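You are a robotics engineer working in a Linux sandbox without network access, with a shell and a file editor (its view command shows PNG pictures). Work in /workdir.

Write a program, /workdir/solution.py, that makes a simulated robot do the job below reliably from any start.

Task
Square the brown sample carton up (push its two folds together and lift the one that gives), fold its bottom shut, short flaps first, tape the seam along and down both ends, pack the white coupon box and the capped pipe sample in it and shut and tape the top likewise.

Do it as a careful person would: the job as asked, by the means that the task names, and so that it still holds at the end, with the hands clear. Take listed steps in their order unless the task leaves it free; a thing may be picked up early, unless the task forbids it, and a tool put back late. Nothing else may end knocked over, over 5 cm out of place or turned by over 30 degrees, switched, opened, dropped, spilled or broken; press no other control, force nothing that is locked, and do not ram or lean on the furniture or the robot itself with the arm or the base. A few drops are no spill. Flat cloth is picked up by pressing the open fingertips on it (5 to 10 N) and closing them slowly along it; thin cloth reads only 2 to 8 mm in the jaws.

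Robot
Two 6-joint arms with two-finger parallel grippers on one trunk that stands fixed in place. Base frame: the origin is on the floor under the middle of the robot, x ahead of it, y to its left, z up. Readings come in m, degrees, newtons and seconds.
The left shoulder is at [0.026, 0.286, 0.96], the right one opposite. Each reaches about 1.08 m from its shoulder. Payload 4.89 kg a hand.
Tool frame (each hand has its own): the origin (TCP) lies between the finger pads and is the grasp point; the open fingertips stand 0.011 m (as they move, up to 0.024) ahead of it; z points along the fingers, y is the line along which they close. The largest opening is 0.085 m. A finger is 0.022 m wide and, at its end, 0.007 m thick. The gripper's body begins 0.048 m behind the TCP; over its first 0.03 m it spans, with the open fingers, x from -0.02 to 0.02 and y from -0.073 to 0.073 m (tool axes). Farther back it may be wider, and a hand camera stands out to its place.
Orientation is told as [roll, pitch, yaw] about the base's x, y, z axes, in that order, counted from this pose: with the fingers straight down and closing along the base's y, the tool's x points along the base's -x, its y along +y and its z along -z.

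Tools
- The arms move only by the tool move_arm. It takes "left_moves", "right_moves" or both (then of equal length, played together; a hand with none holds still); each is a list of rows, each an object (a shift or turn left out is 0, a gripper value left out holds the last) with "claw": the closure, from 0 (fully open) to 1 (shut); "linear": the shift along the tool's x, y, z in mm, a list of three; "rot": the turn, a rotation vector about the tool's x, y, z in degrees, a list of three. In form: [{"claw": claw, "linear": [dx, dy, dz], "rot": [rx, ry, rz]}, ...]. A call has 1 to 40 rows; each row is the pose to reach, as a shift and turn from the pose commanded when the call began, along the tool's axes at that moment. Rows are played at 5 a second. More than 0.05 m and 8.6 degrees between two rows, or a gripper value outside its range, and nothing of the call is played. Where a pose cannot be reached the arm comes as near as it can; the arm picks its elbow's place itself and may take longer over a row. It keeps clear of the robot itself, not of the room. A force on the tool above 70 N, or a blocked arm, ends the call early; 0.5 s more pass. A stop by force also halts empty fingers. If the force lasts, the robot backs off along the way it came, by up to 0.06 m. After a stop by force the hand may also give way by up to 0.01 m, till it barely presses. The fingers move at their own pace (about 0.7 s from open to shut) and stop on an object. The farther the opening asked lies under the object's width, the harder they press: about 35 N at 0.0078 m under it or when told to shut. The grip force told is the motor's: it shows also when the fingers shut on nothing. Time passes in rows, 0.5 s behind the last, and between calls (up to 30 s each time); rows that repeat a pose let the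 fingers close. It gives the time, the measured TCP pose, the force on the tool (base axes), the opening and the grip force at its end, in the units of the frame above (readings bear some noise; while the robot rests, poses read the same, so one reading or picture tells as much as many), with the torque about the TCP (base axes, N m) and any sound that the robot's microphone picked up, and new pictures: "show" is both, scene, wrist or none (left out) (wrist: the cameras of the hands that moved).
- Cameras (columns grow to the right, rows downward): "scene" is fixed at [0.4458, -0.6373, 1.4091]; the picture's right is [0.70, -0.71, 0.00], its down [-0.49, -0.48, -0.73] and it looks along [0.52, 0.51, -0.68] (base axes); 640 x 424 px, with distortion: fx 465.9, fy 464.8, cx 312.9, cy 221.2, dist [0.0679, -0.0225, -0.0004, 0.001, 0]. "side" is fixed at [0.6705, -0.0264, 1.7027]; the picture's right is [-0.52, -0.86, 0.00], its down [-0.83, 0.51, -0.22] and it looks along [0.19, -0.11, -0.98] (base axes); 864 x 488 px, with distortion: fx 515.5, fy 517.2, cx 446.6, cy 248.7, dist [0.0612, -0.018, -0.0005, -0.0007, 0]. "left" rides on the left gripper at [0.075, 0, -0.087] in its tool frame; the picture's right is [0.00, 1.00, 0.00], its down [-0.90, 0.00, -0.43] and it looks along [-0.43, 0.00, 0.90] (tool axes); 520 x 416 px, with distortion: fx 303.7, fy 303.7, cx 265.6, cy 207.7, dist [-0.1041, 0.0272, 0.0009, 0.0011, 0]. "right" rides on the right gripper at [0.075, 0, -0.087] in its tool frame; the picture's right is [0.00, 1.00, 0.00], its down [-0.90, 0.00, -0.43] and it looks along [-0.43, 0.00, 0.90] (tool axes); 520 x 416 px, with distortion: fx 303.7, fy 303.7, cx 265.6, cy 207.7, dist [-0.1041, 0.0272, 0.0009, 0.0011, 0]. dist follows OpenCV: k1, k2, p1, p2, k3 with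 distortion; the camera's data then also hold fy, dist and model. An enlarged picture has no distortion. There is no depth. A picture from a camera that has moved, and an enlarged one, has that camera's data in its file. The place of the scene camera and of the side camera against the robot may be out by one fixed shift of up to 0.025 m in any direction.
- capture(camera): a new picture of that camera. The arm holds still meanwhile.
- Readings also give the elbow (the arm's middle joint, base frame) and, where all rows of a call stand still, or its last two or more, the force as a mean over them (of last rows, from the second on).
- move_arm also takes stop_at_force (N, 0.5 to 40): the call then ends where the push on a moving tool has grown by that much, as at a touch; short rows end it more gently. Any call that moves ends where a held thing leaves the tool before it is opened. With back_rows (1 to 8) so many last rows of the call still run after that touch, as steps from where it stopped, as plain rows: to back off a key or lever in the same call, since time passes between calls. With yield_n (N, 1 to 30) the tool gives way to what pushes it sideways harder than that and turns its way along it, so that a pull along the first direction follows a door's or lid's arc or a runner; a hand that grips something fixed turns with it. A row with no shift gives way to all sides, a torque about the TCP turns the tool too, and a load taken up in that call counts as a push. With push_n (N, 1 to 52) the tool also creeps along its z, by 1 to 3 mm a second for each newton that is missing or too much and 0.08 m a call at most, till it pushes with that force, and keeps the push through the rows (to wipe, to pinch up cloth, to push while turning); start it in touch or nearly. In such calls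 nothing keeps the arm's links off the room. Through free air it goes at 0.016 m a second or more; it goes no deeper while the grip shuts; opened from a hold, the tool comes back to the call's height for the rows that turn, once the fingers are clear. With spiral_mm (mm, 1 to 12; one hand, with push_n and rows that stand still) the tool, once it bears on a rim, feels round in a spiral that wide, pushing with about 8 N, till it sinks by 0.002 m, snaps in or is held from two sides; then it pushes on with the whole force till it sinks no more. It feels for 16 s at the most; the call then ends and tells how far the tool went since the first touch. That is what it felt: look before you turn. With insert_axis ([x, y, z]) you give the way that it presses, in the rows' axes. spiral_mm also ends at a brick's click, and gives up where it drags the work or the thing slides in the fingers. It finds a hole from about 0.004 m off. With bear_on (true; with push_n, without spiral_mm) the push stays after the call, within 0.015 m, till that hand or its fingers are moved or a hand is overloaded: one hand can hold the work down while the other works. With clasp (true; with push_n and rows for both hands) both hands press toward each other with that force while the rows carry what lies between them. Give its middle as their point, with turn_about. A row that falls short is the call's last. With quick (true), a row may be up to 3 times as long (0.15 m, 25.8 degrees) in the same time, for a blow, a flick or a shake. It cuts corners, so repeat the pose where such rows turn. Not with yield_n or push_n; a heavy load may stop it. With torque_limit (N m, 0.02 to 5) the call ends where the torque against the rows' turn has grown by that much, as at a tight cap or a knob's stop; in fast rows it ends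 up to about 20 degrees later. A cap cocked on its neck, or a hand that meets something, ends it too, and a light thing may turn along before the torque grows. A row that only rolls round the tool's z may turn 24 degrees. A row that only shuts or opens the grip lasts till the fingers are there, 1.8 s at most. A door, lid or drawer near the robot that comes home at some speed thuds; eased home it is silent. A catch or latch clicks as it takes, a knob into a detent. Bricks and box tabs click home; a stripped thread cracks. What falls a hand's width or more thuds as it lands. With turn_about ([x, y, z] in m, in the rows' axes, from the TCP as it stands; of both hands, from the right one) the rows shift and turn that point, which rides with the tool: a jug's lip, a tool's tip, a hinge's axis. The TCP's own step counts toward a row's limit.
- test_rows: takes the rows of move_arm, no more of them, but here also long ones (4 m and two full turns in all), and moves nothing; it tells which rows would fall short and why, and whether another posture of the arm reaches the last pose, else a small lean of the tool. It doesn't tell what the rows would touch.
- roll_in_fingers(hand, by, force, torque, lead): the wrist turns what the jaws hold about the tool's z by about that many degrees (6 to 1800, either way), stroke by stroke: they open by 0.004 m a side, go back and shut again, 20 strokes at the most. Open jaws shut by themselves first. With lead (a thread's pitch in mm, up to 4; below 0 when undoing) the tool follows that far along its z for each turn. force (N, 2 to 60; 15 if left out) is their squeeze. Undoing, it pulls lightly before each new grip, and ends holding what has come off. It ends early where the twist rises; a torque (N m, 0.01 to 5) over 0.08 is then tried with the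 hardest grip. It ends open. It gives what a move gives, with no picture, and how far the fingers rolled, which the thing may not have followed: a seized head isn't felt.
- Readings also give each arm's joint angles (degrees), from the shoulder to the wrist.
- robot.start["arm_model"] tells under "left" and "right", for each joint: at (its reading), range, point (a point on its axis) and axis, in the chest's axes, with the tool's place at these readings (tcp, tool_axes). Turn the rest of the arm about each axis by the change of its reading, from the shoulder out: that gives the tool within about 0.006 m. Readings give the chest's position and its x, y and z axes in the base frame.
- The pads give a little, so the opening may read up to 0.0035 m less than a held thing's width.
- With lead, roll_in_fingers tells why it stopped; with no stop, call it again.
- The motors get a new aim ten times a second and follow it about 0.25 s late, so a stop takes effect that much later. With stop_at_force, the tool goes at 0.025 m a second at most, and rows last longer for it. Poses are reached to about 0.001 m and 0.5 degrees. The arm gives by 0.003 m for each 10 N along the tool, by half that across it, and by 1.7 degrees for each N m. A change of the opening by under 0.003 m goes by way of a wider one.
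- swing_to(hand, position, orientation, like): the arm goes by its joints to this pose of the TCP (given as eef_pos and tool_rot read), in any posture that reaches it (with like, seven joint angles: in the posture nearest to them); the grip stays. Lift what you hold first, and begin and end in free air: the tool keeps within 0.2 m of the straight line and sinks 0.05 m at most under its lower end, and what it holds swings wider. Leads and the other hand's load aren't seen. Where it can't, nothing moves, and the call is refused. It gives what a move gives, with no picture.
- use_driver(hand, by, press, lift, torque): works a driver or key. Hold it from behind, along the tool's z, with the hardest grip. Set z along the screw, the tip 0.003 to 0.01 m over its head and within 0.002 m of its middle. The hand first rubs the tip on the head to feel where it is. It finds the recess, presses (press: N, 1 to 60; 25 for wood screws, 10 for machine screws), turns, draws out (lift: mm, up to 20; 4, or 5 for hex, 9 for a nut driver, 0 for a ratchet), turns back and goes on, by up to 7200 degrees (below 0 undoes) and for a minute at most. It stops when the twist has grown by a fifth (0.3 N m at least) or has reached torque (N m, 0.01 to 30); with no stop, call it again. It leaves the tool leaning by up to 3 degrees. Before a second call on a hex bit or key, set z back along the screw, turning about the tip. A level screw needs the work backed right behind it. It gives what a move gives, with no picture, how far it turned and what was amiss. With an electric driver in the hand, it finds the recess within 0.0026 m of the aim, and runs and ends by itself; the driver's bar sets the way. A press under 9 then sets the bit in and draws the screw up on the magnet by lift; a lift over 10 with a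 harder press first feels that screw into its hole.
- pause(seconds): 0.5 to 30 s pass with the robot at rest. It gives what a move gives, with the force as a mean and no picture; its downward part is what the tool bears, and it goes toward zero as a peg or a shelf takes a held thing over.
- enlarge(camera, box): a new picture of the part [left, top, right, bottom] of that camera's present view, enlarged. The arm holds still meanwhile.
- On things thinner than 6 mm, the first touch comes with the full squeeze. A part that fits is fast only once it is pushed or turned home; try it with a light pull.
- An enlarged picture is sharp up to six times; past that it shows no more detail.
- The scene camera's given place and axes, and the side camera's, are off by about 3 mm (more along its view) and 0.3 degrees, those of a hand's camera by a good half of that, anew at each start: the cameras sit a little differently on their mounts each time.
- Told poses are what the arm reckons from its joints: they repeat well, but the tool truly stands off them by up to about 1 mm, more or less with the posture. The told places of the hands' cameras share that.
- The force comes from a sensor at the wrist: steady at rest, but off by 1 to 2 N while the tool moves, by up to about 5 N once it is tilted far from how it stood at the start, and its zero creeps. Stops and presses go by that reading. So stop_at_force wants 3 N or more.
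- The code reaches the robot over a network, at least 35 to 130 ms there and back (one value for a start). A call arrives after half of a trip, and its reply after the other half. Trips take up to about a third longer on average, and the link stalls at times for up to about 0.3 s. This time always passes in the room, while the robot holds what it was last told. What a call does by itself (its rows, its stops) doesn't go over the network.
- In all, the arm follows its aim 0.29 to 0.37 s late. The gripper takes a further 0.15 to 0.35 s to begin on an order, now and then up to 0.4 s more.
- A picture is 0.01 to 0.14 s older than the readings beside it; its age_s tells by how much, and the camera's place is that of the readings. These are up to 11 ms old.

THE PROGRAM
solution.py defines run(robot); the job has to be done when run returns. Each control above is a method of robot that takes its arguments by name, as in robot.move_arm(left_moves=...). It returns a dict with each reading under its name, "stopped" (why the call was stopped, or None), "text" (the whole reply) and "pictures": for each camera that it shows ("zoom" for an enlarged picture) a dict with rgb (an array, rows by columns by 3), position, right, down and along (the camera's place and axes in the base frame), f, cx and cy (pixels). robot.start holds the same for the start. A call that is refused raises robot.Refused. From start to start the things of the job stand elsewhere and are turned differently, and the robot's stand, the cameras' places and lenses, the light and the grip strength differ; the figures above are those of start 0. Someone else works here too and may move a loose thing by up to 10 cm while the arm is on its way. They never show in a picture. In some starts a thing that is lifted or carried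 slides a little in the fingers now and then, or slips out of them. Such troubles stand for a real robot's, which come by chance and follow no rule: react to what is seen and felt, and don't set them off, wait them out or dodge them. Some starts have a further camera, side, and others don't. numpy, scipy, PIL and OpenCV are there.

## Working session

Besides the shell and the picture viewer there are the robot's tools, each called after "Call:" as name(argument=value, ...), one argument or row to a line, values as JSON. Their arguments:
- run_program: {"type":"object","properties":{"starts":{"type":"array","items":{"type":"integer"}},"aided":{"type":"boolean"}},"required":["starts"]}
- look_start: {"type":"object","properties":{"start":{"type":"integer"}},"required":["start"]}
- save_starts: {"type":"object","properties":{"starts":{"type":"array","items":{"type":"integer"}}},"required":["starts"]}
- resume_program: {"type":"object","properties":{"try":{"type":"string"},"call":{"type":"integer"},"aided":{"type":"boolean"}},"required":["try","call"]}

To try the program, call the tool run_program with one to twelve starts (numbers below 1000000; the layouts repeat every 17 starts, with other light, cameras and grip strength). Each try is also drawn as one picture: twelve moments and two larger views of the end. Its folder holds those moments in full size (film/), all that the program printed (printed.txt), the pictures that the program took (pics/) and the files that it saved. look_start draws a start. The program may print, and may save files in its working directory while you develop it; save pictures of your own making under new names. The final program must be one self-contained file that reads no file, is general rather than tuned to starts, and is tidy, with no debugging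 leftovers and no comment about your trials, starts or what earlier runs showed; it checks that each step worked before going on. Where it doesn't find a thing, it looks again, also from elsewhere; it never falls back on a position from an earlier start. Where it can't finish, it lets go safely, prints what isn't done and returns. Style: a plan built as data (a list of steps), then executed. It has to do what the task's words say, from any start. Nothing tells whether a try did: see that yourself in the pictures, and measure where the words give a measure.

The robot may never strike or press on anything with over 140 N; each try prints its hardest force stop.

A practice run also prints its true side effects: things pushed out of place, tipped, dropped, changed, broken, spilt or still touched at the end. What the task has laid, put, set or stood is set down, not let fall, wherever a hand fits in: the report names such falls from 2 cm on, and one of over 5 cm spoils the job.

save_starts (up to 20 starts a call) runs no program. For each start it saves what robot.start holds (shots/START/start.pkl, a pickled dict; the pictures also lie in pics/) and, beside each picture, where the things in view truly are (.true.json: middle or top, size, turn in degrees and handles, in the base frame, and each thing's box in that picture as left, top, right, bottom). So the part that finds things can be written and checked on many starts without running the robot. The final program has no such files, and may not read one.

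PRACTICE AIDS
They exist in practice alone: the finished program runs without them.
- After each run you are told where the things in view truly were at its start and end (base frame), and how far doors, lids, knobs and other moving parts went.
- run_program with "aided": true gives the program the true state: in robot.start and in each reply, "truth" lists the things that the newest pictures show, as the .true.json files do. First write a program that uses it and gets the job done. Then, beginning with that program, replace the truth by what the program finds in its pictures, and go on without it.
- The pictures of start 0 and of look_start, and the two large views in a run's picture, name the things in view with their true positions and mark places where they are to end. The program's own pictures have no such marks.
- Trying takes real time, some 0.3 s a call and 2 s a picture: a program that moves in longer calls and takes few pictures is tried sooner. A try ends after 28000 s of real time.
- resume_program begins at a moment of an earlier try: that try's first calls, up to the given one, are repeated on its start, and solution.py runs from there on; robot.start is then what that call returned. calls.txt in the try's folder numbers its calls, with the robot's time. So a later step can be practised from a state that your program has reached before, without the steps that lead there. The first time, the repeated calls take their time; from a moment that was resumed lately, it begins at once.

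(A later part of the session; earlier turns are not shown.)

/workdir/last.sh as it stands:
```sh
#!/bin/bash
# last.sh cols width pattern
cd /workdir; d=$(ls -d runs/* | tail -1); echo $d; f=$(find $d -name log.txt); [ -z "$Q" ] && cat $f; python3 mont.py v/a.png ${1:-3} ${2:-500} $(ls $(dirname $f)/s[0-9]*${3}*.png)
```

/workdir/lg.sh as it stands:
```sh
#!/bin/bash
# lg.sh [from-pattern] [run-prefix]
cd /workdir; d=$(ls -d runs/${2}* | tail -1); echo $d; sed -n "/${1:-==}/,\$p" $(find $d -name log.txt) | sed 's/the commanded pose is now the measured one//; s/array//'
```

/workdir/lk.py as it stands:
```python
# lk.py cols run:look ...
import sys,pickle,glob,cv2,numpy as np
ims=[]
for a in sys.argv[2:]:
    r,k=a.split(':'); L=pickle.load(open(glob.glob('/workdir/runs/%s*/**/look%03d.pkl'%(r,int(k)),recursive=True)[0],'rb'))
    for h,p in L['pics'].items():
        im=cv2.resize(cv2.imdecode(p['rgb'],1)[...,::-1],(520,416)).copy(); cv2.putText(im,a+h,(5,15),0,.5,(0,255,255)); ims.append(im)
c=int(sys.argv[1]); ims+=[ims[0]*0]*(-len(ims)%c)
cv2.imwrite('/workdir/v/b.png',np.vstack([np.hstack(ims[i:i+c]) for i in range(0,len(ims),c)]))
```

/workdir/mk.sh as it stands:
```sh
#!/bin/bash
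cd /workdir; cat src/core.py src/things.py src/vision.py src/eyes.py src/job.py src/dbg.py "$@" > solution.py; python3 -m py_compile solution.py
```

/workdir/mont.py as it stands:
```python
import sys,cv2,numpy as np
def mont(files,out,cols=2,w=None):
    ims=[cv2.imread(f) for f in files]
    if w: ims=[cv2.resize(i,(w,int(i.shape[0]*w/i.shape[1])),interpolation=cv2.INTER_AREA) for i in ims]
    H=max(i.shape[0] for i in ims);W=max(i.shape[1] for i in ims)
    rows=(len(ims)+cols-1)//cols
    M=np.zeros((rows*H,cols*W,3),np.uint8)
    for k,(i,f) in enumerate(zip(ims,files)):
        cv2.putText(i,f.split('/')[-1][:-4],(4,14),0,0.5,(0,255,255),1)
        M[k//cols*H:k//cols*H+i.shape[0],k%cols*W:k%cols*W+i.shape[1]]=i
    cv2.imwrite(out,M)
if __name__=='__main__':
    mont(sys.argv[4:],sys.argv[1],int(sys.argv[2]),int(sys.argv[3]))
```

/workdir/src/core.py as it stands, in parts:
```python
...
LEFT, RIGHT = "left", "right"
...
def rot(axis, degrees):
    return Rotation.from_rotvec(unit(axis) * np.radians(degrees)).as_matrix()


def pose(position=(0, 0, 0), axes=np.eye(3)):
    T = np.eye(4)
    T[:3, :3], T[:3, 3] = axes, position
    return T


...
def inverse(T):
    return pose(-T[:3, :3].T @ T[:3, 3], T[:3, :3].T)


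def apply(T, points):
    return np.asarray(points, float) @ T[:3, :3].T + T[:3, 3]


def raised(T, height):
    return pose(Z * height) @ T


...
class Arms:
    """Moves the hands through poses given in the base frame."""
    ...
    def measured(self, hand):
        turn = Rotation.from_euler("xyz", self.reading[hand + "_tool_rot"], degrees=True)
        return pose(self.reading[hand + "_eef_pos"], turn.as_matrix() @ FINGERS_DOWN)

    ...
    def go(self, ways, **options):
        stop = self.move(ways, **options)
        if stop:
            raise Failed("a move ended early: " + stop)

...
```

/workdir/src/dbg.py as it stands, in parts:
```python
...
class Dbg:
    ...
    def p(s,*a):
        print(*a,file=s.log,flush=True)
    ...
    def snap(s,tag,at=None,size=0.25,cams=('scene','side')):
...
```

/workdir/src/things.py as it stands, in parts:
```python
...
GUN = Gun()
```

Call:
run_program(
  starts=[1,2,4],
  aided=true,
)

```text
start 1: the program ran to its end; ended at 254 s after 104 calls; force stops 0; side effects: sample carton back bottom is still touched; sample carton front bottom is still touched; tape gun is still touched; picture: runs/028_start1/film.png
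truly, at the start (base frame, m): brown sample carton middle [0.797, -0.136, 0.742], turned -76.0 degrees; white coupon box middle [0.664, 0.089, 0.756], turned -53.0 degrees; brown sample carton inside top [0.753, -0.147, 0.818], turned -76.0 degrees; capped pipe sample middle [0.792, 0.222, 0.762], turned -123.0 degrees; brown sample carton back bottom flap middle [0.748, -0.303, 0.751], turned to 0.0 degrees (shut 90.0, open 0.0); brown sample carton front bottom flap middle [0.711, -0.158, 0.742], turned to 0.0 degrees (shut 90.0, open 0.0); brown sample carton left bottom flap middle [0.706, -0.123, 0.748], turned to 0.0 degrees (shut 90.0, open 0.0); brown sample carton back wall middle [0.834, -0.281, 0.751], turned to 178.0 degrees (shut 90.0, open 0.0); brown sample carton left wall middle [0.788, -0.102, 0.748], turned to 2.0 degrees (shut 90.0, open 0.0)
truly, at the end (base frame, m): brown sample carton middle [0.736, 0.02, 0.867], turned 179.0 degrees; white coupon box middle [0.658, 0.196, 0.756], turned 0.0 degrees; brown sample carton inside top [0.735, -0.056, 0.911], turned 179.0 degrees; capped pipe sample middle [0.792, 0.222, 0.762], turned -123.0 degrees; brown sample carton right bottom flap middle [0.662, -0.054, 0.913], turned to 90.0 degrees (shut 90.0, open 0.0); brown sample carton front bottom flap middle [0.735, -0.018, 0.917], turned to 90.3 degrees (shut 90.0, open 0.0); brown sample carton back bottom flap middle [0.736, -0.095, 0.917], turned to 90.3 degrees (shut 90.0, open 0.0); brown sample carton right wall middle [0.624, -0.054, 0.866], turned to 90.9 degrees (shut 90.0, open 0.0); red tape gun middle [0.886, -0.052, 1.053], turned 34.0 degrees; brown sample carton back wall middle [0.736, -0.133, 0.867], turned to 89.1 degrees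 (shut 90.0, open 0.0); brown sample carton left bottom flap middle [0.809, -0.059, 0.914], turned to 90.0 degrees (shut 90.0, open 0.0); brown sample carton right top flap middle [0.624, -0.054, 0.781], turned to -0.0 degrees (shut 90.0, open 0.0); brown sample carton front top flap middle [0.736, 0.02, 0.778], turned to 0.8 degrees (shut 90.0, open 0.0); brown sample carton back top flap middle [0.736, -0.133, 0.778], turned to 1.0 degrees (shut 90.0, open 0.0); brown sample carton left wall middle [0.848, -0.059, 0.867], turned to 90.9 degrees (shut 90.0, open 0.0); brown sample carton left top flap middle [0.848, -0.059, 0.782], turned to 0.0 degrees (shut 90.0, open 0.0)
truly, parts that move: brown sample carton back bottom flap turns from 90 (shut) to 0 (open) degrees: 0 at the start, 0 to 90.3 on the way, 90.3 at the end; brown sample carton front bottom flap turns from 90 (shut) to 0 (open) degrees: 0 at the start, -0.2 to 90.3 on the way, 90.3 at the end; brown sample carton left bottom flap turns from 90 (shut) to 0 (open) degrees: 0 at the start, -1.4 to 153.7 on the way, 90 at the end; brown sample carton back wall turns from 90 (shut) to 0 (open) degrees: 178 at the start, 45 to 178 on the way, 89.1 at the end; brown sample carton left wall turns from 90 (shut) to 0 (open) degrees: 2 at the start, 2 to 135 on the way, 90.9 at the end; brown sample carton left top flap turns from 90 (shut) to 0 (open) degrees: 0 at the start, 0 to 0 on the way, 0 at the end; brown sample carton front top flap turns from 90 (shut) to 0 (open) degrees: 0 at the start, 0 to 2.6 on the way, 0.8 at the end; brown sample carton back top flap turns from 90 (shut) to 0 (open) degrees: 0 at the start, -0.6 to 2.6 on the way, 1 at the end
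FAILED tape the bottom no tape was heard coming off the roll

start 2: the program ran to its end; ended at 257 s after 105 calls; force stops 0; side effects: sample carton back bottom is still touched; sample carton front bottom is still touched; tape gun is still touched; picture: runs/028_start2/film.png
truly, at the start (base frame, m): brown sample carton middle [0.781, 0.004, 0.742], turned -99.0 degrees; white coupon box middle [0.809, 0.193, 0.756], turned -103.0 degrees; brown sample carton inside top [0.737, 0.011, 0.818], turned -99.0 degrees; capped pipe sample middle [0.73, 0.247, 0.762], turned 161.0 degrees; brown sample carton right wall middle [0.751, -0.179, 0.744], turned to 2.0 degrees (shut 90.0, open 0.0); brown sample carton right bottom flap middle [0.667, -0.165, 0.744], turned to -0.0 degrees (shut 90.0, open 0.0); brown sample carton back wall middle [0.757, -0.144, 0.751], turned to 178.0 degrees (shut 90.0, open 0.0); brown sample carton back bottom flap middle [0.669, -0.13, 0.751], turned to 0.0 degrees (shut 90.0, open 0.0); brown sample carton right top flap middle [0.835, -0.192, 0.744], turned to -0.0 degrees (shut 90.0, open 0.0); brown sample carton back top flap middle [0.845, -0.158, 0.751], turned to 0.0 degrees (shut 90.0, open 0.0); red tape gun middle [0.834, -0.436, 0.769], turned 10.0 degrees; brown sample carton left bottom flap middle [0.703, 0.052, 0.748], turned to 0.0 degrees (shut 90.0, open 0.0); brown sample carton front bottom flap middle [0.693, 0.018, 0.742], turned to 0.0 degrees (shut 90.0, open 0.0); brown sample carton front top flap middle [0.869, -0.01, 0.742], turned to 0.0 degrees (shut 90.0, open 0.0); brown sample carton left wall middle [0.786, 0.039, 0.748], turned to 2.0 degrees (shut 90.0, open 0.0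); brown sample carton left top flap middle [0.87, 0.025, 0.748], turned to 0.0 degrees (shut 90.0, open 0.0)
truly, at the end (base frame, m): brown sample carton middle [0.735, 0.026, 0.866], turned 180.0 degrees; white coupon box middle [0.852, 0.194, 0.756], turned 0.0 degrees; brown sample carton inside top [0.734, -0.05, 0.911], turned 180.0 degrees; capped pipe sample middle [0.73, 0.247, 0.762], turned 161.0 degrees; brown sample carton right bottom flap middle [0.659, -0.05, 0.913], turned to 90.0 degrees (shut 90.0, open 0.0); brown sample carton back bottom flap middle [0.731, -0.089, 0.917], turned to 90.3 degrees (shut 90.0, open 0.0); brown sample carton front bottom flap middle [0.735, -0.012, 0.917], turned to 90.3 degrees (shut 90.0, open 0.0); brown sample carton right wall middle [0.621, -0.05, 0.866], turned to 89.0 degrees (shut 90.0, open 0.0); red tape gun middle [0.885, -0.047, 1.055], turned 36.0 degrees; brown sample carton back wall middle [0.731, -0.127, 0.866], turned to 91.0 degrees (shut 90.0, open 0.0); brown sample carton left bottom flap middle [0.807, -0.05, 0.913], turned to 90.0 degrees (shut 90.0, open 0.0); brown sample carton right top flap middle [0.621, -0.049, 0.781], turned to -0.0 degrees (shut 90.0, open 0.0); brown sample carton back top flap middle [0.731, -0.127, 0.778], turned to 0.6 degrees (shut 90.0, open 0.0); brown sample carton left wall middle [0.845, -0.051, 0.866], turned to 89.0 degrees (shut 90.0, open 0.0); brown sample carton front top flap middle [0.735, 0.026, 0.778], turned to 1.1 degrees (shut 90.0, open 0.0); brown sample carton left top flap middle [0.845, -0.051, 0.782], turned to 0.0 degrees (shut 90.0, open 0.0)
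truly, parts that move: brown sample carton right wall turns from 90 (shut) to 0 (open) degrees: 2 at the start, 2 to 135 on the way, 89 at the end; brown sample carton right bottom flap turns from 90 (shut) to 0 (open) degrees: -0 at the start, -0.4 to 160.4 on the way, 90 at the end; brown sample carton back wall turns from 90 (shut) to 0 (open) degrees: 178 at the start, 45 to 178 on the way, 91 at the end; brown sample carton back bottom flap turns from 90 (shut) to 0 (open) degrees: 0 at the start, 0 to 90.3 on the way, 90.3 at the end; brown sample carton right top flap turns from 90 (shut) to 0 (open) degrees: -0 at the start, -0 to -0 on the way, -0 at the end; brown sample carton back top flap turns from 90 (shut) to 0 (open) degrees: 0 at the start, 0 to 1.4 on the way, 0.6 at the end; brown sample carton left bottom flap turns from 90 (shut) to 0 (open) degrees: 0 at the start, -1.8 to 158.8 on the way, 90 at the end; brown sample carton front bottom flap turns from 90 (shut) to 0 (open) degrees: 0 at the start, -0.2 to 90.3 on the way, 90.3 at the end
FAILED tape the bottom no tape was heard coming off the roll

start 4: the program ran to its end; ended at 496 s after 202 calls; force stops 0; side effects: capped sample is still touched; picture: runs/028_start4/film.png
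truly, at the start (base frame, m): brown sample carton middle [0.857, -0.057, 0.742], turned -83.0 degrees; white coupon box middle [0.998, 0.248, 0.756], turned -28.0 degrees; brown sample carton inside top [0.813, -0.062, 0.818], turned -83.0 degrees; capped pipe sample middle [0.815, 0.23, 0.762], turned -21.0 degrees; brown sample carton front bottom flap middle [0.769, -0.067, 0.742], turned to 0.0 degrees (shut 90.0, open 0.0); brown sample carton left bottom flap middle [0.768, -0.032, 0.748], turned to 0.0 degrees (shut 90.0, open 0.0); brown sample carton back bottom flap middle [0.787, -0.216, 0.751], turned to 0.0 degrees (shut 90.0, open 0.0); brown sample carton right bottom flap middle [0.795, -0.25, 0.744], turned to -0.0 degrees (shut 90.0, open 0.0); brown sample carton left wall middle [0.853, -0.022, 0.748], turned to 2.0 degrees (shut 90.0, open 0.0); brown sample carton back wall middle [0.875, -0.205, 0.751], turned to 178.0 degrees (shut 90.0, open 0.0)
truly, at the end (base frame, m): brown sample carton middle [0.67, -0.063, 0.792], turned 108.0 degrees; white coupon box middle [0.755, -0.013, 0.762], turned 0.0 degrees; brown sample carton inside top [0.743, -0.039, 0.748], turned 108.0 degrees; capped pipe sample middle [0.749, -0.06, 0.798], turned -92.0 degrees; brown sample carton back wall middle [0.816, -0.013, 0.792], turned to 90.6 degrees (shut 90.0, open 0.0); brown sample carton front bottom flap middle [0.707, -0.051, 0.742], turned to 90.2 degrees (shut 90.0, open 0.0); brown sample carton back bottom flap middle [0.78, -0.026, 0.742], turned to 90.0 degrees (shut 90.0, open 0.0); brown sample carton left bottom flap middle [0.766, -0.108, 0.746], turned to 89.9 degrees (shut 90.0, open 0.0); brown sample carton left wall middle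 [0.779, -0.144, 0.792], turned to 89.4 degrees (shut 90.0, open 0.0); brown sample carton front top flap middle [0.67, -0.064, 0.881], turned to -0.7 degrees (shut 90.0, open 0.0); brown sample carton back top flap middle [0.816, -0.013, 0.881], turned to -0.3 degrees (shut 90.0, open 0.0); brown sample carton left top flap middle [0.779, -0.144, 0.877], turned to 0.0 degrees (shut 90.0, open 0.0); brown sample carton right bottom flap middle [0.72, 0.032, 0.746], turned to 89.9 degrees (shut 90.0, open 0.0); brown sample carton right wall middle [0.708, 0.068, 0.792], turned to 89.4 degrees (shut 90.0, open 0.0); brown sample carton right top flap middle [0.707, 0.068, 0.877], turned to -0.0 degrees (shut 90.0, open 0.0); red tape gun middle [0.846, -0.399, 0.769], turned -13.0 degrees
truly, parts that move: brown sample carton front bottom flap turns from 90 (shut) to 0 (open) degrees: 0 at the start, -0.5 to 90.3 on the way, 90.2 at the end; brown sample carton left bottom flap turns from 90 (shut) to 0 (open) degrees: 0 at the start, -2.2 to 157.9 on the way, 89.9 at the end; brown sample carton back bottom flap turns from 90 (shut) to 0 (open) degrees: 0 at the start, 0 to 90.3 on the way, 90 at the end; brown sample carton right bottom flap turns from 90 (shut) to 0 (open) degrees: -0 at the start, -0.8 to 157.3 on the way, 89.9 at the end; brown sample carton left wall turns from 90 (shut) to 0 (open) degrees: 2 at the start, 2 to 135 on the way, 89.4 at the end; brown sample carton back wall turns from 90 (shut) to 0 (open) degrees: 178 at the start, 45 to 178 on the way, 90.6 at the end; brown sample carton left top flap turns from 90 (shut) to 0 (open) degrees: 0 at the start, 0 to 0 on the way, 0 at the end; brown sample carton front top flap turns from 90 (shut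) to 0 (open) degrees: 0 at the start, -0.7 to 2.4 on the way, -0.7 at the end
FAILED pack the pipe sample a move ended early: stopped in row 5 (left hand): the force on the tool changed by as much as was asked; the commanded pose now lies on the row's line, as far along as the tool got
```

```bash
cd /workdir && ./lg.sh '== 8' 028_start1 | cut -c1-150 | head -22;  ./lg.sh '== 10' 028_start4 | cut -c1-190; python3 lk.py 4 028_start1:16 028_start1:17 028_start2:16 028_start2:17
```

```text
runs/028_start1
== 8 take the tape gun for the bottom @82
#83  R[692,-509,990] F[0.4,-0.3,-0.1] o85.2 W=90.1 bb=47 fb=47 ft=2 lb=87 rb=89 C[739,22,866] y179 t90
  look15 tape gun [ 0.7885 -0.511   2.0919] [0.63] err (([-0.5, -2. ]), 2.0) 4.8s
#85  R[822,-510,829] F[0.3,0.1,0.3] o59.3 W=90.1 bb=47 fb=47 lb=87 rb=89 C[739,22,866] y179 t90
  look16 tape gun [ 0.7872 -0.5102  1.7931] [0.37] err (([-1.8, -1.2]), 2.0) 3.5s
#87  R[822,-510,769] F[0.4,0.1,0.8] o59.3 W=90.1 bb=47 fb=47 lb=87 rb=89 C[739,22,866] y179 t90
#88  R[822,-510,769] F[0.2,0.2,1.2] o22.1 W=90.1 bb=47 fb=47 lb=87 rb=89 C[739,22,866] y179 t90
#91  R[823,-509,1019] F[0.8,0.2,-4.0] o22.1 W=90.1 bb=47 fb=47 ft=2 lb=87 rb=89 C[739,22,866] y179 t90
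== 9 tape the bottom @91
#92  R[787,-258,1190] F[-0.5,0.7,1.8] o22.1 W=90.1 bb=47 fb=47 ft=2 lb=87 rb=89 C[739,22,866] y179 t90
  look19 carton [ 0.733  -0.056  -1.1085] [0.15] 90.0 (90.0, 50.0) (0.0, 0.0) err (([-4.5, -1.2,  1.3]), 179.0, 90) 5.2s
#97  L[674,-56,1014] F[1.0,1.3,-2.0] o85.2 W=90.1 bb=47 fb=47 ft=2 lb=87 rb=89 C[739,22,866] y179 t90
#98  L[674,-57,932] F[-0.2,0.2,10.5] o86.4 W=90.0 bb=90 fb=90 ft=1 lb=90 rb=90 C[739,21,866] y179 t90
#99  L[674,-57,932] F[0.6,1.0,9.6] o86.4 R[878,-58,1064] F[-0.3,1.3,2.0] o22.1 W=90.0 bb=90 fb=90 ft=1 lb=90 rb=90 C[739,21,866] y179 t90
#100  L[675,-57,932] F[-0.1,1.7,9.4] o86.4 R[862,-59,1065] F[3.6,1.2,2.1] o22.1 W=90.4 bb=90 fb=90 ft=1 lb=90 rb=90 C[738,21,866] y179 t90
#101  L[674,-57,932] F[0.0,1.7,9.3] o86.9 R[861,-59,1081] F[3.7,1.7,1.5] o22.1 W=90.5 bb=90 fb=90 ft=1 lb=90 rb=90 C[738,21,866] y179 t90
#102  L[674,-57,932] F[0.0,1.8,9.2] o86.9 R[859,-58,1096] F[3.4,1.4,1.1] o22.1 W=90.6 bb=90 fb=90 ft=1 lb=90 rb=90 C[737,21,866] y179 t90
#103  L[674,-57,932] F[0.3,2.0,9.3] o86.9 R[858,-58,1097] F[4.7,1.4,1.4] o22.3 W=90.7 bb=90 fb=90 lb=90 rb=90 C[737,21,866] y179 t90
#104  L[674,-57,932] F[-0.8,2.2,8.8] o86.9 R[858,-58,1112] F[4.1,1.0,1.0] o22.3 W=90.9 bb=90 bt=1 fb=90 lb=90 rb=90 C[736,20,867] y179 t90
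FAILED Traceback (most recent call last):
  File "solution.py", line 1039, in run
runs/028_start4
== 10 put the tape gun back after the bottom @140
#141  R[784,-402,789] F[2.1,-0.7,-4.6] o22.0 W=89.4 bb=90 fb=90 lb=90 rb=90 C[738,39,866] y179 t90
#144  R[784,-402,770] F[1.8,-1.0,-3.4] o22.0 | stopped in row 9 (right hand): touch W=89.4 bb=90 fb=90 lb=90 rb=90 C[738,39,866] y179 t90
#145  R[784,-402,770] F[1.3,-0.7,-0.4] o59.6 W=89.4 bb=90 fb=90 lb=90 rb=90 C[738,39,866] y179 t90
#146  R[783,-402,849] F[2.1,-1.3,-1.1] o59.6 W=89.4 bb=90 fb=90 lb=90 rb=90 C[738,39,866] y179 t90
#147  R[653,-412,990] F[0.3,0.0,0.1] o85.2 W=89.4 bb=90 fb=90 ft=1 lb=90 rb=90 C[738,39,866] y179 t90
  look21 tape gun [  0.7507  -0.3985 -12.8505] [0.61] err (([-0.3, -3.5]), -13.0) 3.7s
#149  L[635,157,1160] F[-0.5,-0.8,-0.6] o85.2 R[654,-412,1041] F[0.4,-0.1,-0.9] o85.2 W=89.4 bb=90 fb=90 ft=1 lb=90 rb=90 C[738,39,866] y179 t90
#150  L[635,158,1160] F[-1.2,-1.2,-0.6] o85.2 R[638,-242,1161] F[-1.1,0.8,0.0] o85.2 W=89.4 bb=90 fb=90 ft=1 lb=90 rb=90 C[738,39,866] y179 t90
  look22 carton [ 0.735  -0.0411 -2.217 ] [0.13] 90.0 (90.0, 90.0) (0.0, 0.0) err (([-0. , -3.4,  1.3]), 179.0, 90) 3.7s
== 11 tip the carton on its end @152
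#153  L[734,89,861] F[0.2,-1.8,0.3] o55.2 R[724,-171,861] F[1.6,0.5,-0.4] o55.2 W=89.4 bb=90 fb=90 ft=1 lb=90 rb=90 C[738,39,866] y179 t90
#154  L[733,59,861] F[1.9,10.7,-0.3] o55.6 R[725,-140,861] F[0.1,-11.5,-1.3] o55.6 W=89.4 bb=90 fb=90 ft=1 lb=90 rb=90 C[739,36,866] y178 t90
#155  L[729,58,867] F[0.4,8.2,-1.3] o55.6 R[729,-142,868] F[-1.3,-9.2,-0.4] o55.6 W=89.4 bb=90 fb=90 ft=1 lb=90 rb=90 C[734,35,860] y-82 t91
#156  L[729,58,860] F[-0.5,10.1,2.4] o56.0 R[729,-141,861] F[-2.7,-8.6,6.5] o56.4 W=89.4 bb=90 fb=90 ft=1 lb=90 rb=90 C[735,36,854] y-87 t91
#157  L[728,88,859] F[0.1,-2.7,-0.6] o55.2 R[729,-172,859] F[-1.5,1.6,0.7] o55.2 W=89.4 bb=90 fb=90 ft=1 lb=90 rb=90 C[734,35,854] y-90 t91
#158  L[728,88,979] F[-0.1,-2.6,-0.5] o55.2 R[728,-172,979] F[-1.7,1.5,0.4] o55.2 W=89.4 bb=90 fb=90 ft=1 lb=90 rb=90 C[734,35,854] y-90 t91
#159  L[635,158,1160] F[0.6,-0.8,-0.5] o85.2 R[635,-242,1160] F[-0.6,1.4,0.3] o85.2 W=89.4 bb=90 fb=90 ft=1 rb=90 C[734,35,854] y-90 t91
  look23 carton [ 0.733  -0.0441 -0.5062] [0.3  0.09] 90.0 (90.0, 90.0) (0.0, 0.0) err (([-0.3, -2.3, -0.4]), -90.0, 91) 4.2s
== 12 tip the carton upright @161
#162  L[718,86,857] F[0.9,-2.3,-0.8] o55.2 R[715,-175,856] F[1.3,0.9,-0.3] o55.2 W=89.4 bb=90 fb=90 ft=1 lb=90 C[734,35,854] y-90 t91
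#163  L[718,55,857] F[0.4,9.6,-0.7] o55.6 R[716,-144,857] F[1.4,-10.9,-1.6] o55.6 W=89.4 bb=90 fb=90 ft=1 lb=90 C[735,33,854] y-91 t90
#164  L[738,57,816] F[-0.3,6.6,-2.0] o55.6 R[738,-142,816] F[-2.0,-7.8,0.0] o55.6 W=89.4 bb=90 fb=90 ft=1 lb=90 C[735,35,798] y0 t91
#165  L[739,58,809] F[-1.1,7.5,5.9] o56.4 R[739,-142,809] F[-1.4,-7.4,6.1] o56.0 W=89.4 bb=90 fb=90 ft=1 lb=90 C[735,35,792] y0 t90
#166  L[738,88,808] F[-0.2,-2.7,-0.9] o55.2 R[738,-174,807] F[-1.1,1.3,-0.5] o55.2 W=89.4 bb=90 fb=90 ft=1 lb=90 C[735,35,792] y0 t90
#167  L[738,88,928] F[0.0,-2.7,-0.7] o55.2 R[738,-173,927] F[-1.4,1.9,0.0] o55.2 W=89.4 bb=90 fb=90 ft=1 lb=90 C[735,35,792] y0 t90
#168  L[635,159,1161] F[0.4,-0.8,-0.1] o85.2 R[635,-242,1160] F[-0.5,0.7,0.2] o85.2 W=89.4 ft=1 C[735,35,792] y0 t90
  look24 carton [ 0.737  -0.0441 -0.5543] [0.27 0.07] 90.0 (90.0, 90.0) (0.0, 0.0) err (([ 2.7, -2.3,  0.3]), 0.0, 90) 3.7s
== 13 turn the carton crosswise @170
#171  L[737,32,960] F[0.0,-0.4,0.3] o42.4 W=89.4 bb=90 fb=90 ft=1 lb=90 rb=90 C[735,35,792] y0 t90
#172  L[738,32,900] F[0.7,-1.5,-0.1] o42.4 W=89.4 bb=90 fb=90 ft=1 lb=90 rb=90 C[735,35,792] y0 t90
#173  L[737,32,900] F[0.5,-0.5,-0.2] o3.6 W=89.4 bb=90 fb=90 lb=90 rb=90 C[735,31,792] y0 t90
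#174  L[658,-43,900] F[0.9,0.1,-0.1] o3.6 W=89.4 bb=90 fb=90 lb=90 rb=90 C[658,-46,792] y90 t90
#175  L[658,-43,900] F[1.3,0.1,-0.2] o42.8 W=89.4 bb=90 fb=90 lb=90 rb=90 C[658,-46,792] y90 t90
#176  L[658,-43,1020] F[0.4,-0.4,-1.6] o42.8 R[635,-242,1160] F[-0.6,0.3,0.3] o85.2 W=89.4 bb=90 fb=90 lb=90 rb=90 C[658,-46,792] y90 t90
#177  L[635,158,1159] F[1.3,-1.1,0.2] o85.2 R[635,-242,1160] F[-0.5,1.5,-0.1] o85.2 W=89.4 lb=90 rb=90 C[658,-46,792] y90 t90
  look25 carton [ 0.735  -0.0471  0.    ] [0.24 0.11] 90.0 (90.0, 90.0) (0.0, 0.0) err (([ 0.2, -1.1,  0.3]), 90.0, 90) 4.2s
== 14 pack the coupon box @179
#180 test_rows W=89.4 lb=90 rb=90 C[658,-46,792] y90 t90
#181  L[687,204,842] F[0.0,-0.4,-0.4] o70.4 W=89.4 bb=90 fb=90 lb=90 rb=90 C[658,-46,792] y90 t90
  look26 coupon box [0.6856 0.2026 0.    ] [0.57] err (([-0.4,  1.6]), 0.0) 2.0s
#183  L[687,204,772] F[0.8,0.0,-0.4] o70.4 W=89.4 bb=90 fb=90 lb=90 rb=90 C[658,-46,792] y90 t90
#184  L[687,204,772] F[0.5,0.3,-0.2] o50.0 W=89.4 bb=90 fb=90 lb=90 rb=90 C[658,-46,792] y90 t90
#185  L[735,-69,973] F[1.3,-0.4,-1.9] o50.0 W=89.4 bb=90 fb=90 lb=90 rb=90 C[658,-46,792] y90 t90
#186  L[735,-67,792] F[0.8,-1.1,-3.0] o50.0 W=89.4 bb=90 fb=90 lb=90 rb=90 C[658,-46,792] y90 t90
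#187  L[755,-12,790] F[0.4,-0.6,-3.1] o50.0 W=89.4 bb=90 fb=90 lb=90 rb=90 C[670,-64,792] y109 t90
#188  L[756,-12,779] F[1.3,-0.1,-2.4] o50.0 | stopped in row 6 (left hand): touch W=89.4 bb=90 fb=90 lb=90 rb=90 C[670,-63,792] y108 t90
#189  L[756,-12,779] F[1.8,-0.8,-0.5] o60.4 W=89.4 bb=90 fb=90 lb=90 rb=90 C[670,-63,792] y108 t90
#190  L[756,-13,970] F[0.4,-1.3,-1.2] o60.4 W=89.4 bb=90 fb=90 lb=90 rb=90 C[670,-63,792] y108 t90
#192  L[756,-13,1040] F[1.3,-0.3,-0.3] o60.4 R[635,-242,1160] F[-0.4,1.0,0.0] o85.2 W=89.4 bb=90 fb=90 lb=90 rb=90 C[670,-63,792] y108 t90
#193  L[635,156,1161] F[0.4,-0.7,-0.1] o85.2 R[635,-242,1160] F[-0.3,1.2,0.5] o85.2 W=89.4 rb=90 C[670,-63,792] y108 t90
  look28 carton [ 0.742  -0.0391 18.8448] [0.23] 90.0 (90.0, 90.0) (0.0, 0.0) err (([-0.7, -1. ,  0.3]), 108.0, 90) 4.1s
== 15 pack the pipe sample @195
#196 test_rows W=89.4 rb=90 C[670,-63,792] y108 t90
#197  L[814,231,853] F[1.6,-0.4,-0.2] o70.4 W=89.4 bb=90 fb=90 lb=90 rb=90 C[670,-63,792] y108 t90
  look29 pipe sample [0.8132 0.2316 0.    ] [0.63] err (([-1.8,  1.6]), -21.0) 1.7s
#199  L[814,231,784] F[1.2,0.0,0.3] o70.4 W=89.4 bb=90 fb=90 lb=90 rb=90 C[670,-63,792] y108 t90
#200  L[814,231,784] F[0.8,-0.1,0.0] o51.2 W=89.4 bb=90 fb=90 lb=90 rb=90 C[670,-63,792] y108 t90
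#201  L[749,-59,985] F[0.9,0.0,-2.1] o51.2 W=89.4 bb=90 fb=90 lb=90 rb=90 C[670,-63,792] y108 t90
#202  L[749,-59,819] F[0.5,-1.1,-2.2] o51.2 | stopped in row 5 (left hand): touch W=89.4 bb=90 fb=90 lb=90 rb=90 C[670,-63,792] y108 t90
FAILED Traceback (most recent call last):
  File "solution.py", line 1039, in run
    try: step(job,*args)
         ~~~~^^^^^^^^^^^
  File "solution.py", line 673, in pack
    arms.go({LEFT: inside(0, -0.0215, 0.014, -90)}, stop_at_force=12)
    ~~~~~~~^^^^^^^^^^^^^^^^^^^^^^^^^^^^^^^^^^^^^^^^^^^^^^^^^^^^^^^^^^
  File "solution.py", line 162, in go
    raise Failed("a move ended early: " + stop)
<run_path>.Failed: a move ended early: stopped in row 5 (left hand): the force on the tool changed by as much as was asked; the commanded pose now lies on the row's line, as far along as the
```

View /workdir/v/b.png

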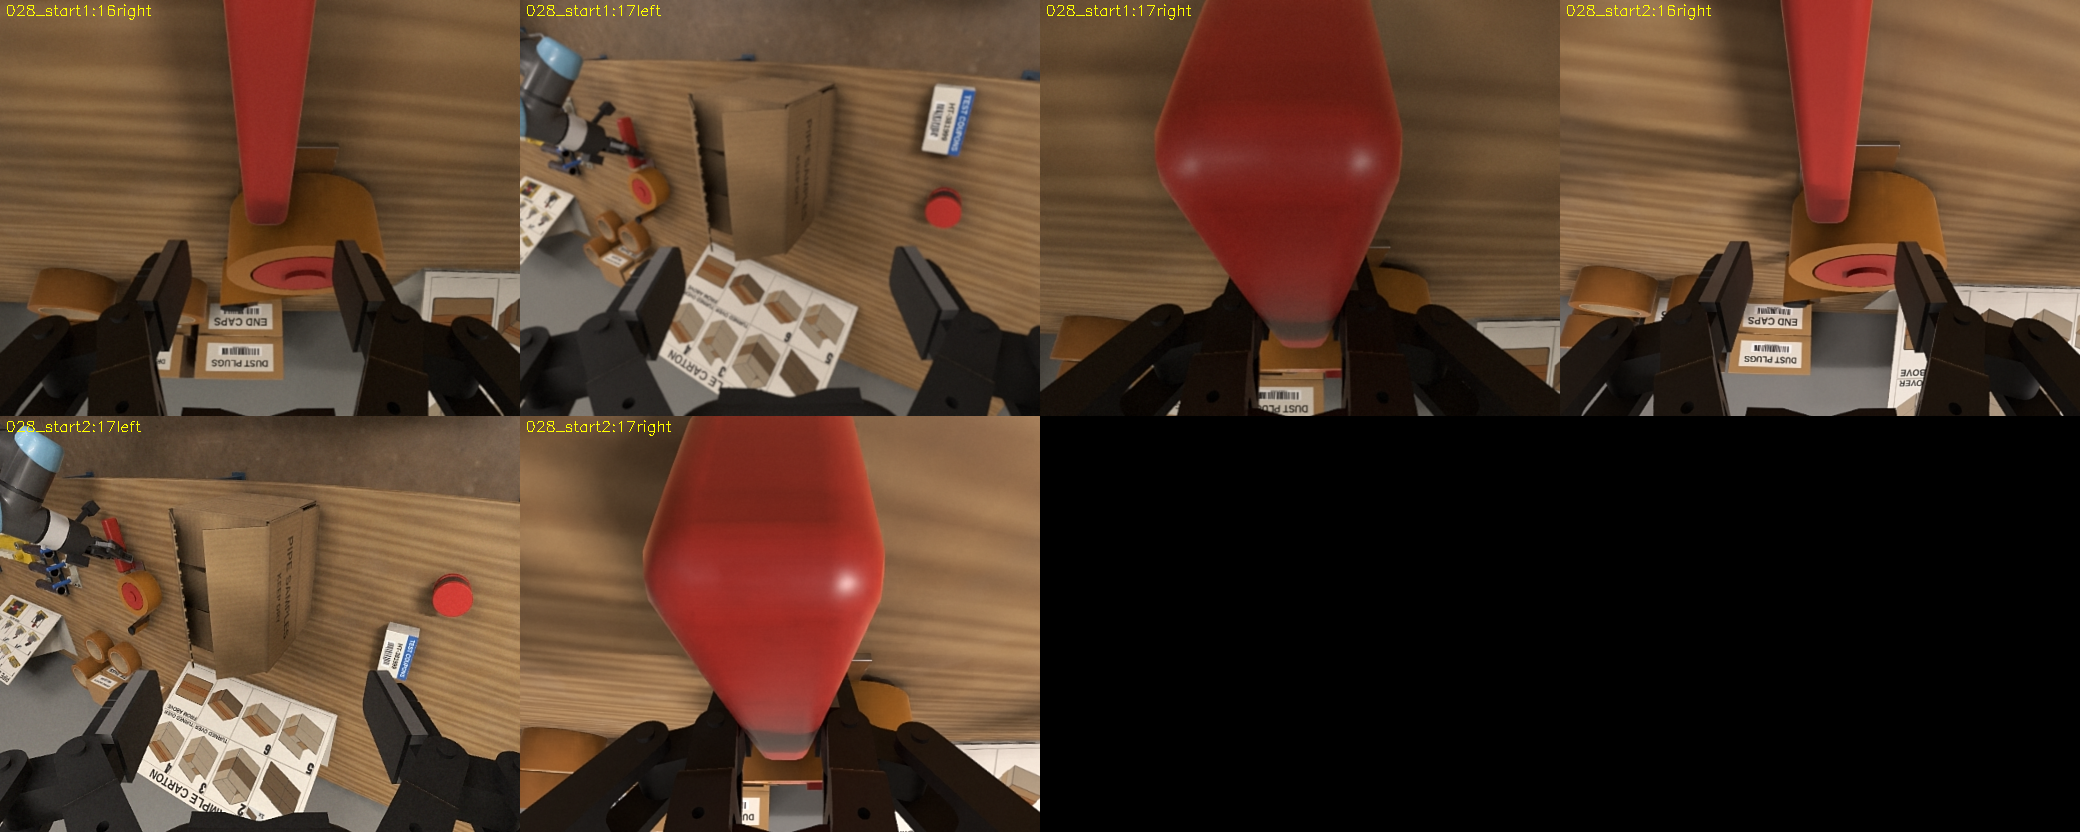

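```bash
cd /workdir
cat > exp/e15.py <<'EOF'
def run(robot):
    R=Dbg(robot); A=Arms(R); A.holding={RIGHT}
    T=A.measured(RIGHT)
    A.go({LEFT:raised(A.told[LEFT],-0.005)},hold=2)
    A.go({RIGHT:pose([0.02,0,0])@T},speed=0.03,hold=2)
    A.go({RIGHT:pose([0.02,0,0.06])@T},speed=0.03,hold=2)
    R.snap('b',[0.87,-0.05,0.92],0.12)
    A.go({RIGHT:pose([0.02,0,-0.045])@T},speed=0.03,hold=2)
    for k in range(5):
        A.go({RIGHT:pose([-0.002*k,0,-0.045+0.01*k])@T},speed=0.03,hold=2)
    A.go({RIGHT:pose([0.02,0,0])@T},speed=0.03,hold=2)
    A.go({RIGHT:pose([0.02,0,0.06])@T},speed=0.03,hold=2)
    R.snap('b',[0.87,-0.05,0.92],0.12)
EOF
./mk.sh exp/e15.py
```

```text
(no output)
```

Call:
resume_program(
  try="028_start1",
  call=104,
  aided=true,
)

```text
start 1: the program ran to its end; ended at 278 s after 17 calls; force stops 0; side effects: sample carton back bottom is still touched; sample carton front bottom is still touched; tape gun is still touched; picture: runs/029_start1/film.png
truly, at the start (base frame, m): brown sample carton middle [0.797, -0.136, 0.742], turned -76.0 degrees; white coupon box middle [0.664, 0.089, 0.756], turned -53.0 degrees; brown sample carton inside top [0.753, -0.147, 0.818], turned -76.0 degrees; capped pipe sample middle [0.792, 0.222, 0.762], turned -123.0 degrees; brown sample carton back bottom flap middle [0.748, -0.303, 0.751], turned to 0.0 degrees (shut 90.0, open 0.0); brown sample carton front bottom flap middle [0.711, -0.158, 0.742], turned to 0.0 degrees (shut 90.0, open 0.0); brown sample carton left bottom flap middle [0.706, -0.123, 0.748], turned to 0.0 degrees (shut 90.0, open 0.0); brown sample carton back wall middle [0.834, -0.281, 0.751], turned to 178.0 degrees (shut 90.0, open 0.0);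 brown sample carton left wall middle [0.788, -0.102, 0.748], turned to 2.0 degrees (shut 90.0, open 0.0)
truly, at the end (base frame, m): brown sample carton middle [0.736, 0.02, 0.866], turned 179.0 degrees; white coupon box middle [0.658, 0.196, 0.756], turned 0.0 degrees; brown sample carton inside top [0.735, -0.057, 0.911], turned 179.0 degrees; capped pipe sample middle [0.792, 0.222, 0.762], turned -123.0 degrees; brown sample carton right bottom flap middle [0.662, -0.054, 0.913], turned to 90.0 degrees (shut 90.0, open 0.0); brown sample carton front bottom flap middle [0.735, -0.018, 0.917], turned to 90.3 degrees (shut 90.0, open 0.0); brown sample carton back bottom flap middle [0.737, -0.095, 0.917], turned to 90.3 degrees (shut 90.0, open 0.0); brown sample carton right wall middle [0.624, -0.054, 0.866], turned to 91.1 degrees (shut 90.0, open 0.0); red tape gun middle [0.904, -0.054, 1.109], turned 36.0 degrees; brown sample carton back wall middle [0.736, -0.133, 0.866], turned to 88.9 degrees (shut 90.0, open 0.0); brown sample carton left bottom flap middle [0.81, -0.059, 0.913], turned to 90.0 degrees (shut 90.0, open 0.0); brown sample carton right top flap middle [0.624, -0.054, 0.781], turned to -0.0 degrees (shut 90.0, open 0.0); brown sample carton front top flap middle [0.736, 0.02, 0.778], turned to 0.7 degrees (shut 90.0, open 0.0); brown sample carton back top flap middle [0.736, -0.133, 0.778], turned to 1.0 degrees (shut 90.0, open 0.0); brown sample carton left wall middle [0.848, -0.059, 0.866], turned to 91.1 degrees (shut 90.0, open 0.0); brown sample carton left top flap middle [0.848, -0.059, 0.782], turned to 0.0 degrees (shut 90.0, open 0.0)
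truly, parts that move: brown sample carton back bottom flap turns from 90 (shut) to 0 (open) degrees: 0 at the start, 0 to 90.3 on the way, 90.3 at the end; brown sample carton front bottom flap turns from 90 (shut) to 0 (open) degrees: 0 at the start, -0.2 to 90.3 on the way, 90.3 at the end; brown sample carton left bottom flap turns from 90 (shut) to 0 (open) degrees: 0 at the start, -1.4 to 153.7 on the way, 90 at the end; brown sample carton back wall turns from 90 (shut) to 0 (open) degrees: 178 at the start, 45 to 178 on the way, 88.9 at the end; brown sample carton left wall turns from 90 (shut) to 0 (open) degrees: 2 at the start, 2 to 135 on the way, 91.1 at the end; brown sample carton left top flap turns from 90 (shut) to 0 (open) degrees: 0 at the start, 0 to 0 on the way, 0 at the end; brown sample carton front top flap turns from 90 (shut) to 0 (open) degrees: 0 at the start, 0 to 2.6 on the way, 0.7 at the end; brown sample carton back top flap turns from 90 (shut) to 0 (open) degrees: 0 at the start, -0.6 to 2.6 on the way, 1 at the end
```

```bash
cd /workdir && ./last.sh 4 450; ./lg.sh '== 9' 028_start4 | sed 's/ W=.*//' | head -42
```

```text
runs/029_start1
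#1  L[674,-57,931] F[0.3,1.5,17.2] o86.9 R[858,-58,1112] F[4.4,0.8,1.2] o22.3 W=90.9 bb=90 bt=1 fb=90 lb=90 C[736,20,866] y179 t90
#2  L[675,-57,931] F[0.7,1.3,16.6] o86.9 R[876,-58,1111] F[-0.6,1.3,1.6] o22.1 W=90.9 bb=90 bt=1 fb=90 lb=90 C[736,20,866] y179 t90
#3  L[674,-57,931] F[0.7,1.2,16.8] o86.9 R[878,-58,1171] F[0.0,1.1,1.9] o22.1 W=90.9 bb=90 bt=1 fb=90 lb=90 C[736,20,866] y179 t90
  snap b #7 W=90.9 bb=90 bt=1 fb=90 lb=90 rb=90 C[736,20,866] y179 t90
#8  L[674,-57,931] F[0.6,1.7,17.0] o86.9 R[875,-58,1066] F[-0.3,1.2,1.9] o22.1 W=90.9 bb=90 bt=1 fb=90 lb=90 rb=90 C[736,20,866] y179 t90
#9  L[674,-57,931] F[-0.1,0.9,17.0] o86.9 R[856,-58,1068] F[5.5,1.5,1.9] o22.3 W=90.9 bb=90 bt=1 fb=90 lb=90 rb=90 C[736,20,866] y179 t90
#10  L[674,-57,931] F[-0.1,1.1,17.1] o86.9 R[855,-58,1078] F[4.6,1.0,1.1] o22.8 W=91.0 bb=90 bt=1 fb=90 lb=90 rb=90 C[736,20,866] y179 t90
#11  L[674,-57,931] F[-0.4,1.2,17.5] o86.9 R[854,-58,1087] F[5.2,1.1,1.0] o22.8 W=91.0 bb=90 bt=1 fb=90 lb=90 rb=90 C[736,20,866] y179 t90
#12  L[674,-57,931] F[0.1,1.0,17.0] o86.9 R[852,-59,1098] F[5.4,1.0,1.6] o23.3 W=91.0 bb=90 bt=1 fb=90 lb=90 rb=90 C[736,20,866] y179 t90
#13  L[674,-57,931] F[-0.6,0.8,16.6] o87.1 R[850,-58,1108] F[5.6,1.0,1.2] o23.3 W=91.0 bb=90 bt=1 fb=90 lb=90 rb=90 C[736,20,867] y179 t90
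#14  L[674,-57,931] F[0.2,0.7,16.7] o87.1 R[876,-58,1112] F[-0.5,1.0,1.7] o22.1 W=91.1 bb=90 bt=1 fb=90 lb=90 rb=90 C[736,20,866] y179 t90
#15  L[674,-57,931] F[0.3,0.6,16.7] o87.1 R[878,-58,1170] F[-0.3,1.2,1.7] o22.1 W=91.1 bb=90 bt=1 fb=90 lb=90 rb=90 C[736,20,866] y179 t90
  snap b #17 W=91.1 bb=90 bt=1 fb=90 lb=90 rb=90 C[736,20,866] y179 t90
runs/028_start4
== 9 tape the bottom @89
#90  R[786,-241,1191] F[-0.1,1.1,-4.5] o22.0
  look18 carton [ 0.734  -0.0381 -1.1085] [0.16] 90.0 (90.0, 50.0) (0.0, 0.0) err (([-2.5, -0.4,  1.3]), 179.0, 90) 5.2s
#95  L[677,-39,1014] F[0.8,0.0,0.2] o85.2 R[786,-241,1191] F[-0.5,1.8,-4.0] o22.0
#96  L[677,-40,933] F[0.2,-2.3,13.5] o86.4 R[786,-241,1191] F[-0.2,1.9,-3.8] o22.0
#97  L[678,-40,933] F[-0.2,-0.8,13.2] o86.8 R[880,-43,1066] F[-0.7,1.6,-3.7] o22.0
#98  L[678,-40,933] F[0.1,-0.9,12.5] o86.8 R[864,-42,1066] F[2.0,1.1,-4.1] o22.0
#99  L[678,-40,933] F[-0.4,-0.8,13.0] o86.8 R[862,-42,1067] F[3.3,1.4,-3.7] o22.0
#100  L[678,-40,933] F[-0.4,-0.4,13.2] o86.8 R[861,-42,1082] F[4.7,1.1,-5.0] o22.0 | heard: rip
#101  L[678,-40,933] F[0.1,-0.5,13.2] o86.8 R[861,-42,1097] F[3.6,1.7,-4.6] o22.0 | heard: rip
#102  L[678,-40,933] F[-0.1,-0.5,13.3] o86.8 R[860,-42,1114] F[4.9,1.5,-5.5] o22.0 | heard: rip
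#103  L[678,-40,933] F[0.4,0.2,13.1] o86.8 R[854,-43,1132] F[0.8,1.6,-3.9] o22.0
#104  L[678,-40,933] F[1.0,-0.2,12.5] o86.8 R[844,-42,1134] F[-0.2,1.7,3.0] o22.0 | heard: rip
#105  L[678,-40,933] F[0.9,-0.1,12.6] o86.8 R[825,-42,1134] F[1.2,1.5,2.7] o22.0 | heard: rip
#106  L[678,-40,933] F[1.3,-0.1,12.7] o86.8 R[806,-42,1134] F[1.0,2.0,4.0] o22.0 | heard: rip
#107  L[678,-40,933] F[1.2,-0.2,12.5] o86.8 R[787,-41,1134] F[1.1,1.7,2.6] o22.0 | heard: rip
#108  L[678,-40,933] F[1.3,-0.1,12.8] o86.8 R[769,-41,1134] F[1.2,1.2,4.0] o22.0 | heard: rip
#109  L[678,-40,933] F[0.9,-0.1,12.5] o86.8 R[750,-41,1134] F[0.0,1.5,0.0] o22.0 | heard: rip
#110  L[678,-40,933] F[1.1,-0.3,12.7] o86.8 R[750,-40,1134] F[-0.6,1.5,2.8] o22.0
#111  L[677,-40,945] F[0.5,-0.4,0.1] o85.2 | stopped in row 3 (left hand): the held thing left the tool; 
#112  L[757,102,984] F[-0.2,-2.5,0.0] o85.2
#113  R[750,-40,1134] F[-0.7,2.3,2.3] o22.0
#114  R[706,-40,1132] F[0.2,1.6,3.4] o22.0 | heard: rip
#115  R[667,-39,1128] F[0.7,1.6,2.9] o22.0 | heard: rip
#116  R[629,-38,1121] F[0.5,1.8,0.6] o22.0 | heard: rip
#117  R[592,-37,1112] F[1.3,1.4,0.6] o22.0
#118  R[556,-37,1100] F[0.8,1.2,1.5] o22.0 | heard: rip
#119  R[522,-36,1086] F[1.7,1.2,0.3] o22.0 | heard: rip
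#120  R[521,-36,1085] F[0.1,2.2,2.5] o22.0
#121  R[488,-36,1068] F[1.5,1.5,0.0] o22.0 | heard: rip
#122  R[489,-36,1068] F[0.8,1.8,0.9] o22.0
#123  L[757,2,938] F[1.1,-1.8,-0.1] o85.2
#124  L[757,2,933] F[-2.3,-2.3,17.1] o85.6
#125  L[757,2,933] F[-2.6,-2.0,17.0] o85.6 R[464,-35,1058] F[0.7,1.5,-4.3] o22.0
#126  L[757,2,933] F[-2.0,-2.1,16.1] o85.6 R[466,-35,1052] F[-2.7,2.0,-4.3] o22.0
#127  L[757,2,933] F[-1.7,-1.8,16.2] o85.6 R[467,-35,1052] F[-3.1,1.1,-4.2] o22.0 | heard: rip
#128  L[757,2,933] F[-1.5,-1.9,16.3] o85.6 R[468,-34,1051] F[-4.0,0.8,-3.8] o22.0
#129  L[757,2,933] F[-1.4,-2.0,16.0] o85.6 R[468,-35,1038] F[-3.2,1.3,-4.1] o22.0 | heard: rip
#130  L[757,2,933] F[-1.3,-1.8,15.9] o85.6 R[469,-35,1024] F[-4.3,1.3,-3.8] o22.0 | heard: rip
#131  L[757,2,933] F[-0.8,-1.5,16.5] o85.6 R[470,-35,1010] F[-5.2,1.4,-3.3] o22.0
#132  L[757,2,933] F[-0.9,-1.6,16.3] o85.6 R[491,-35,1029] F[-3.7,2.1,-4.6] o22.0
```

View /workdir/v/a.png

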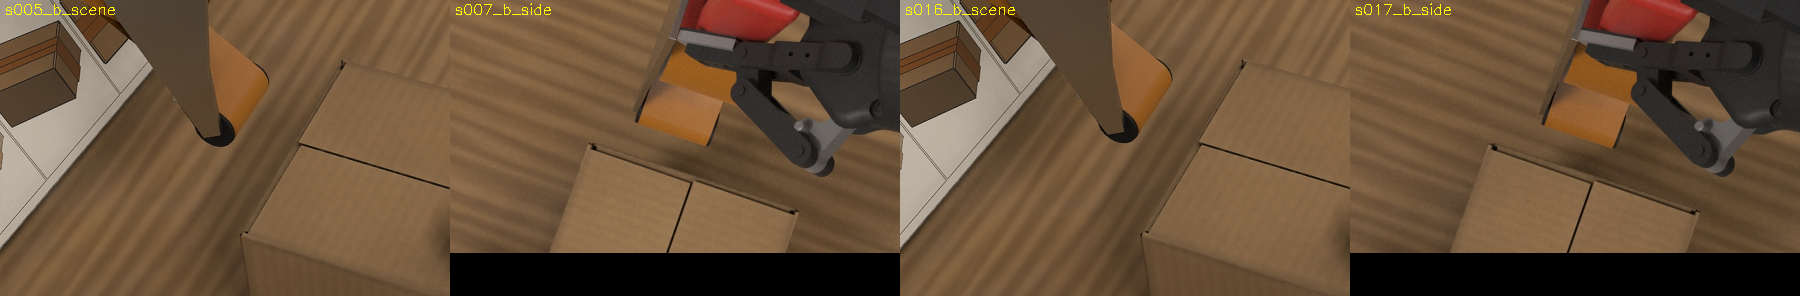

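```bash
cd /workdir && cat > exp/e15.py <<'EOF'
import pickle
def run(robot):
    R=Dbg(robot); A=Arms(R); A.holding={RIGHT}
    T0=A.measured(RIGHT)
    A.go({LEFT:raised(A.told[LEFT],-0.005)},hold=2)
    R.capture(camera='right'); t=R.truth['red tape gun']; R.p(t); G=GUN.grasp@inverse(A.measured(RIGHT)); R.p(apply(G,t['handles'][0]),apply(G,t['centre']))
    for name,T in (('shift',pose([0,-0.019,0])@T0),('turn',pose(T0[:3,3],rot(X,-5.6)@T0[:3,:3])),('yaw',pose(T0[:3,3],rot(Z,-2)@rot(X,-5.6)@T0[:3,:3]))):
        R.p(name)
        A.go({RIGHT:pose([0.02,0,0])@T},speed=0.03,hold=2)
        A.go({RIGHT:pose([0.02,0,-0.045])@T},speed=0.03,hold=2)
        for k in range(5):
            A.go({RIGHT:pose([0.001-0.001*k,0,-0.045+0.01*k])@T},speed=0.03,hold=2)
        A.go({RIGHT:pose([0.02,0,0])@T},speed=0.03,hold=2)
        R.snap('b',[0.87,-0.05,0.92],0.12)
        if 'rip' in A.sounds: break
EOF
./mk.sh exp/e15.py
```

```text
(no output)
```

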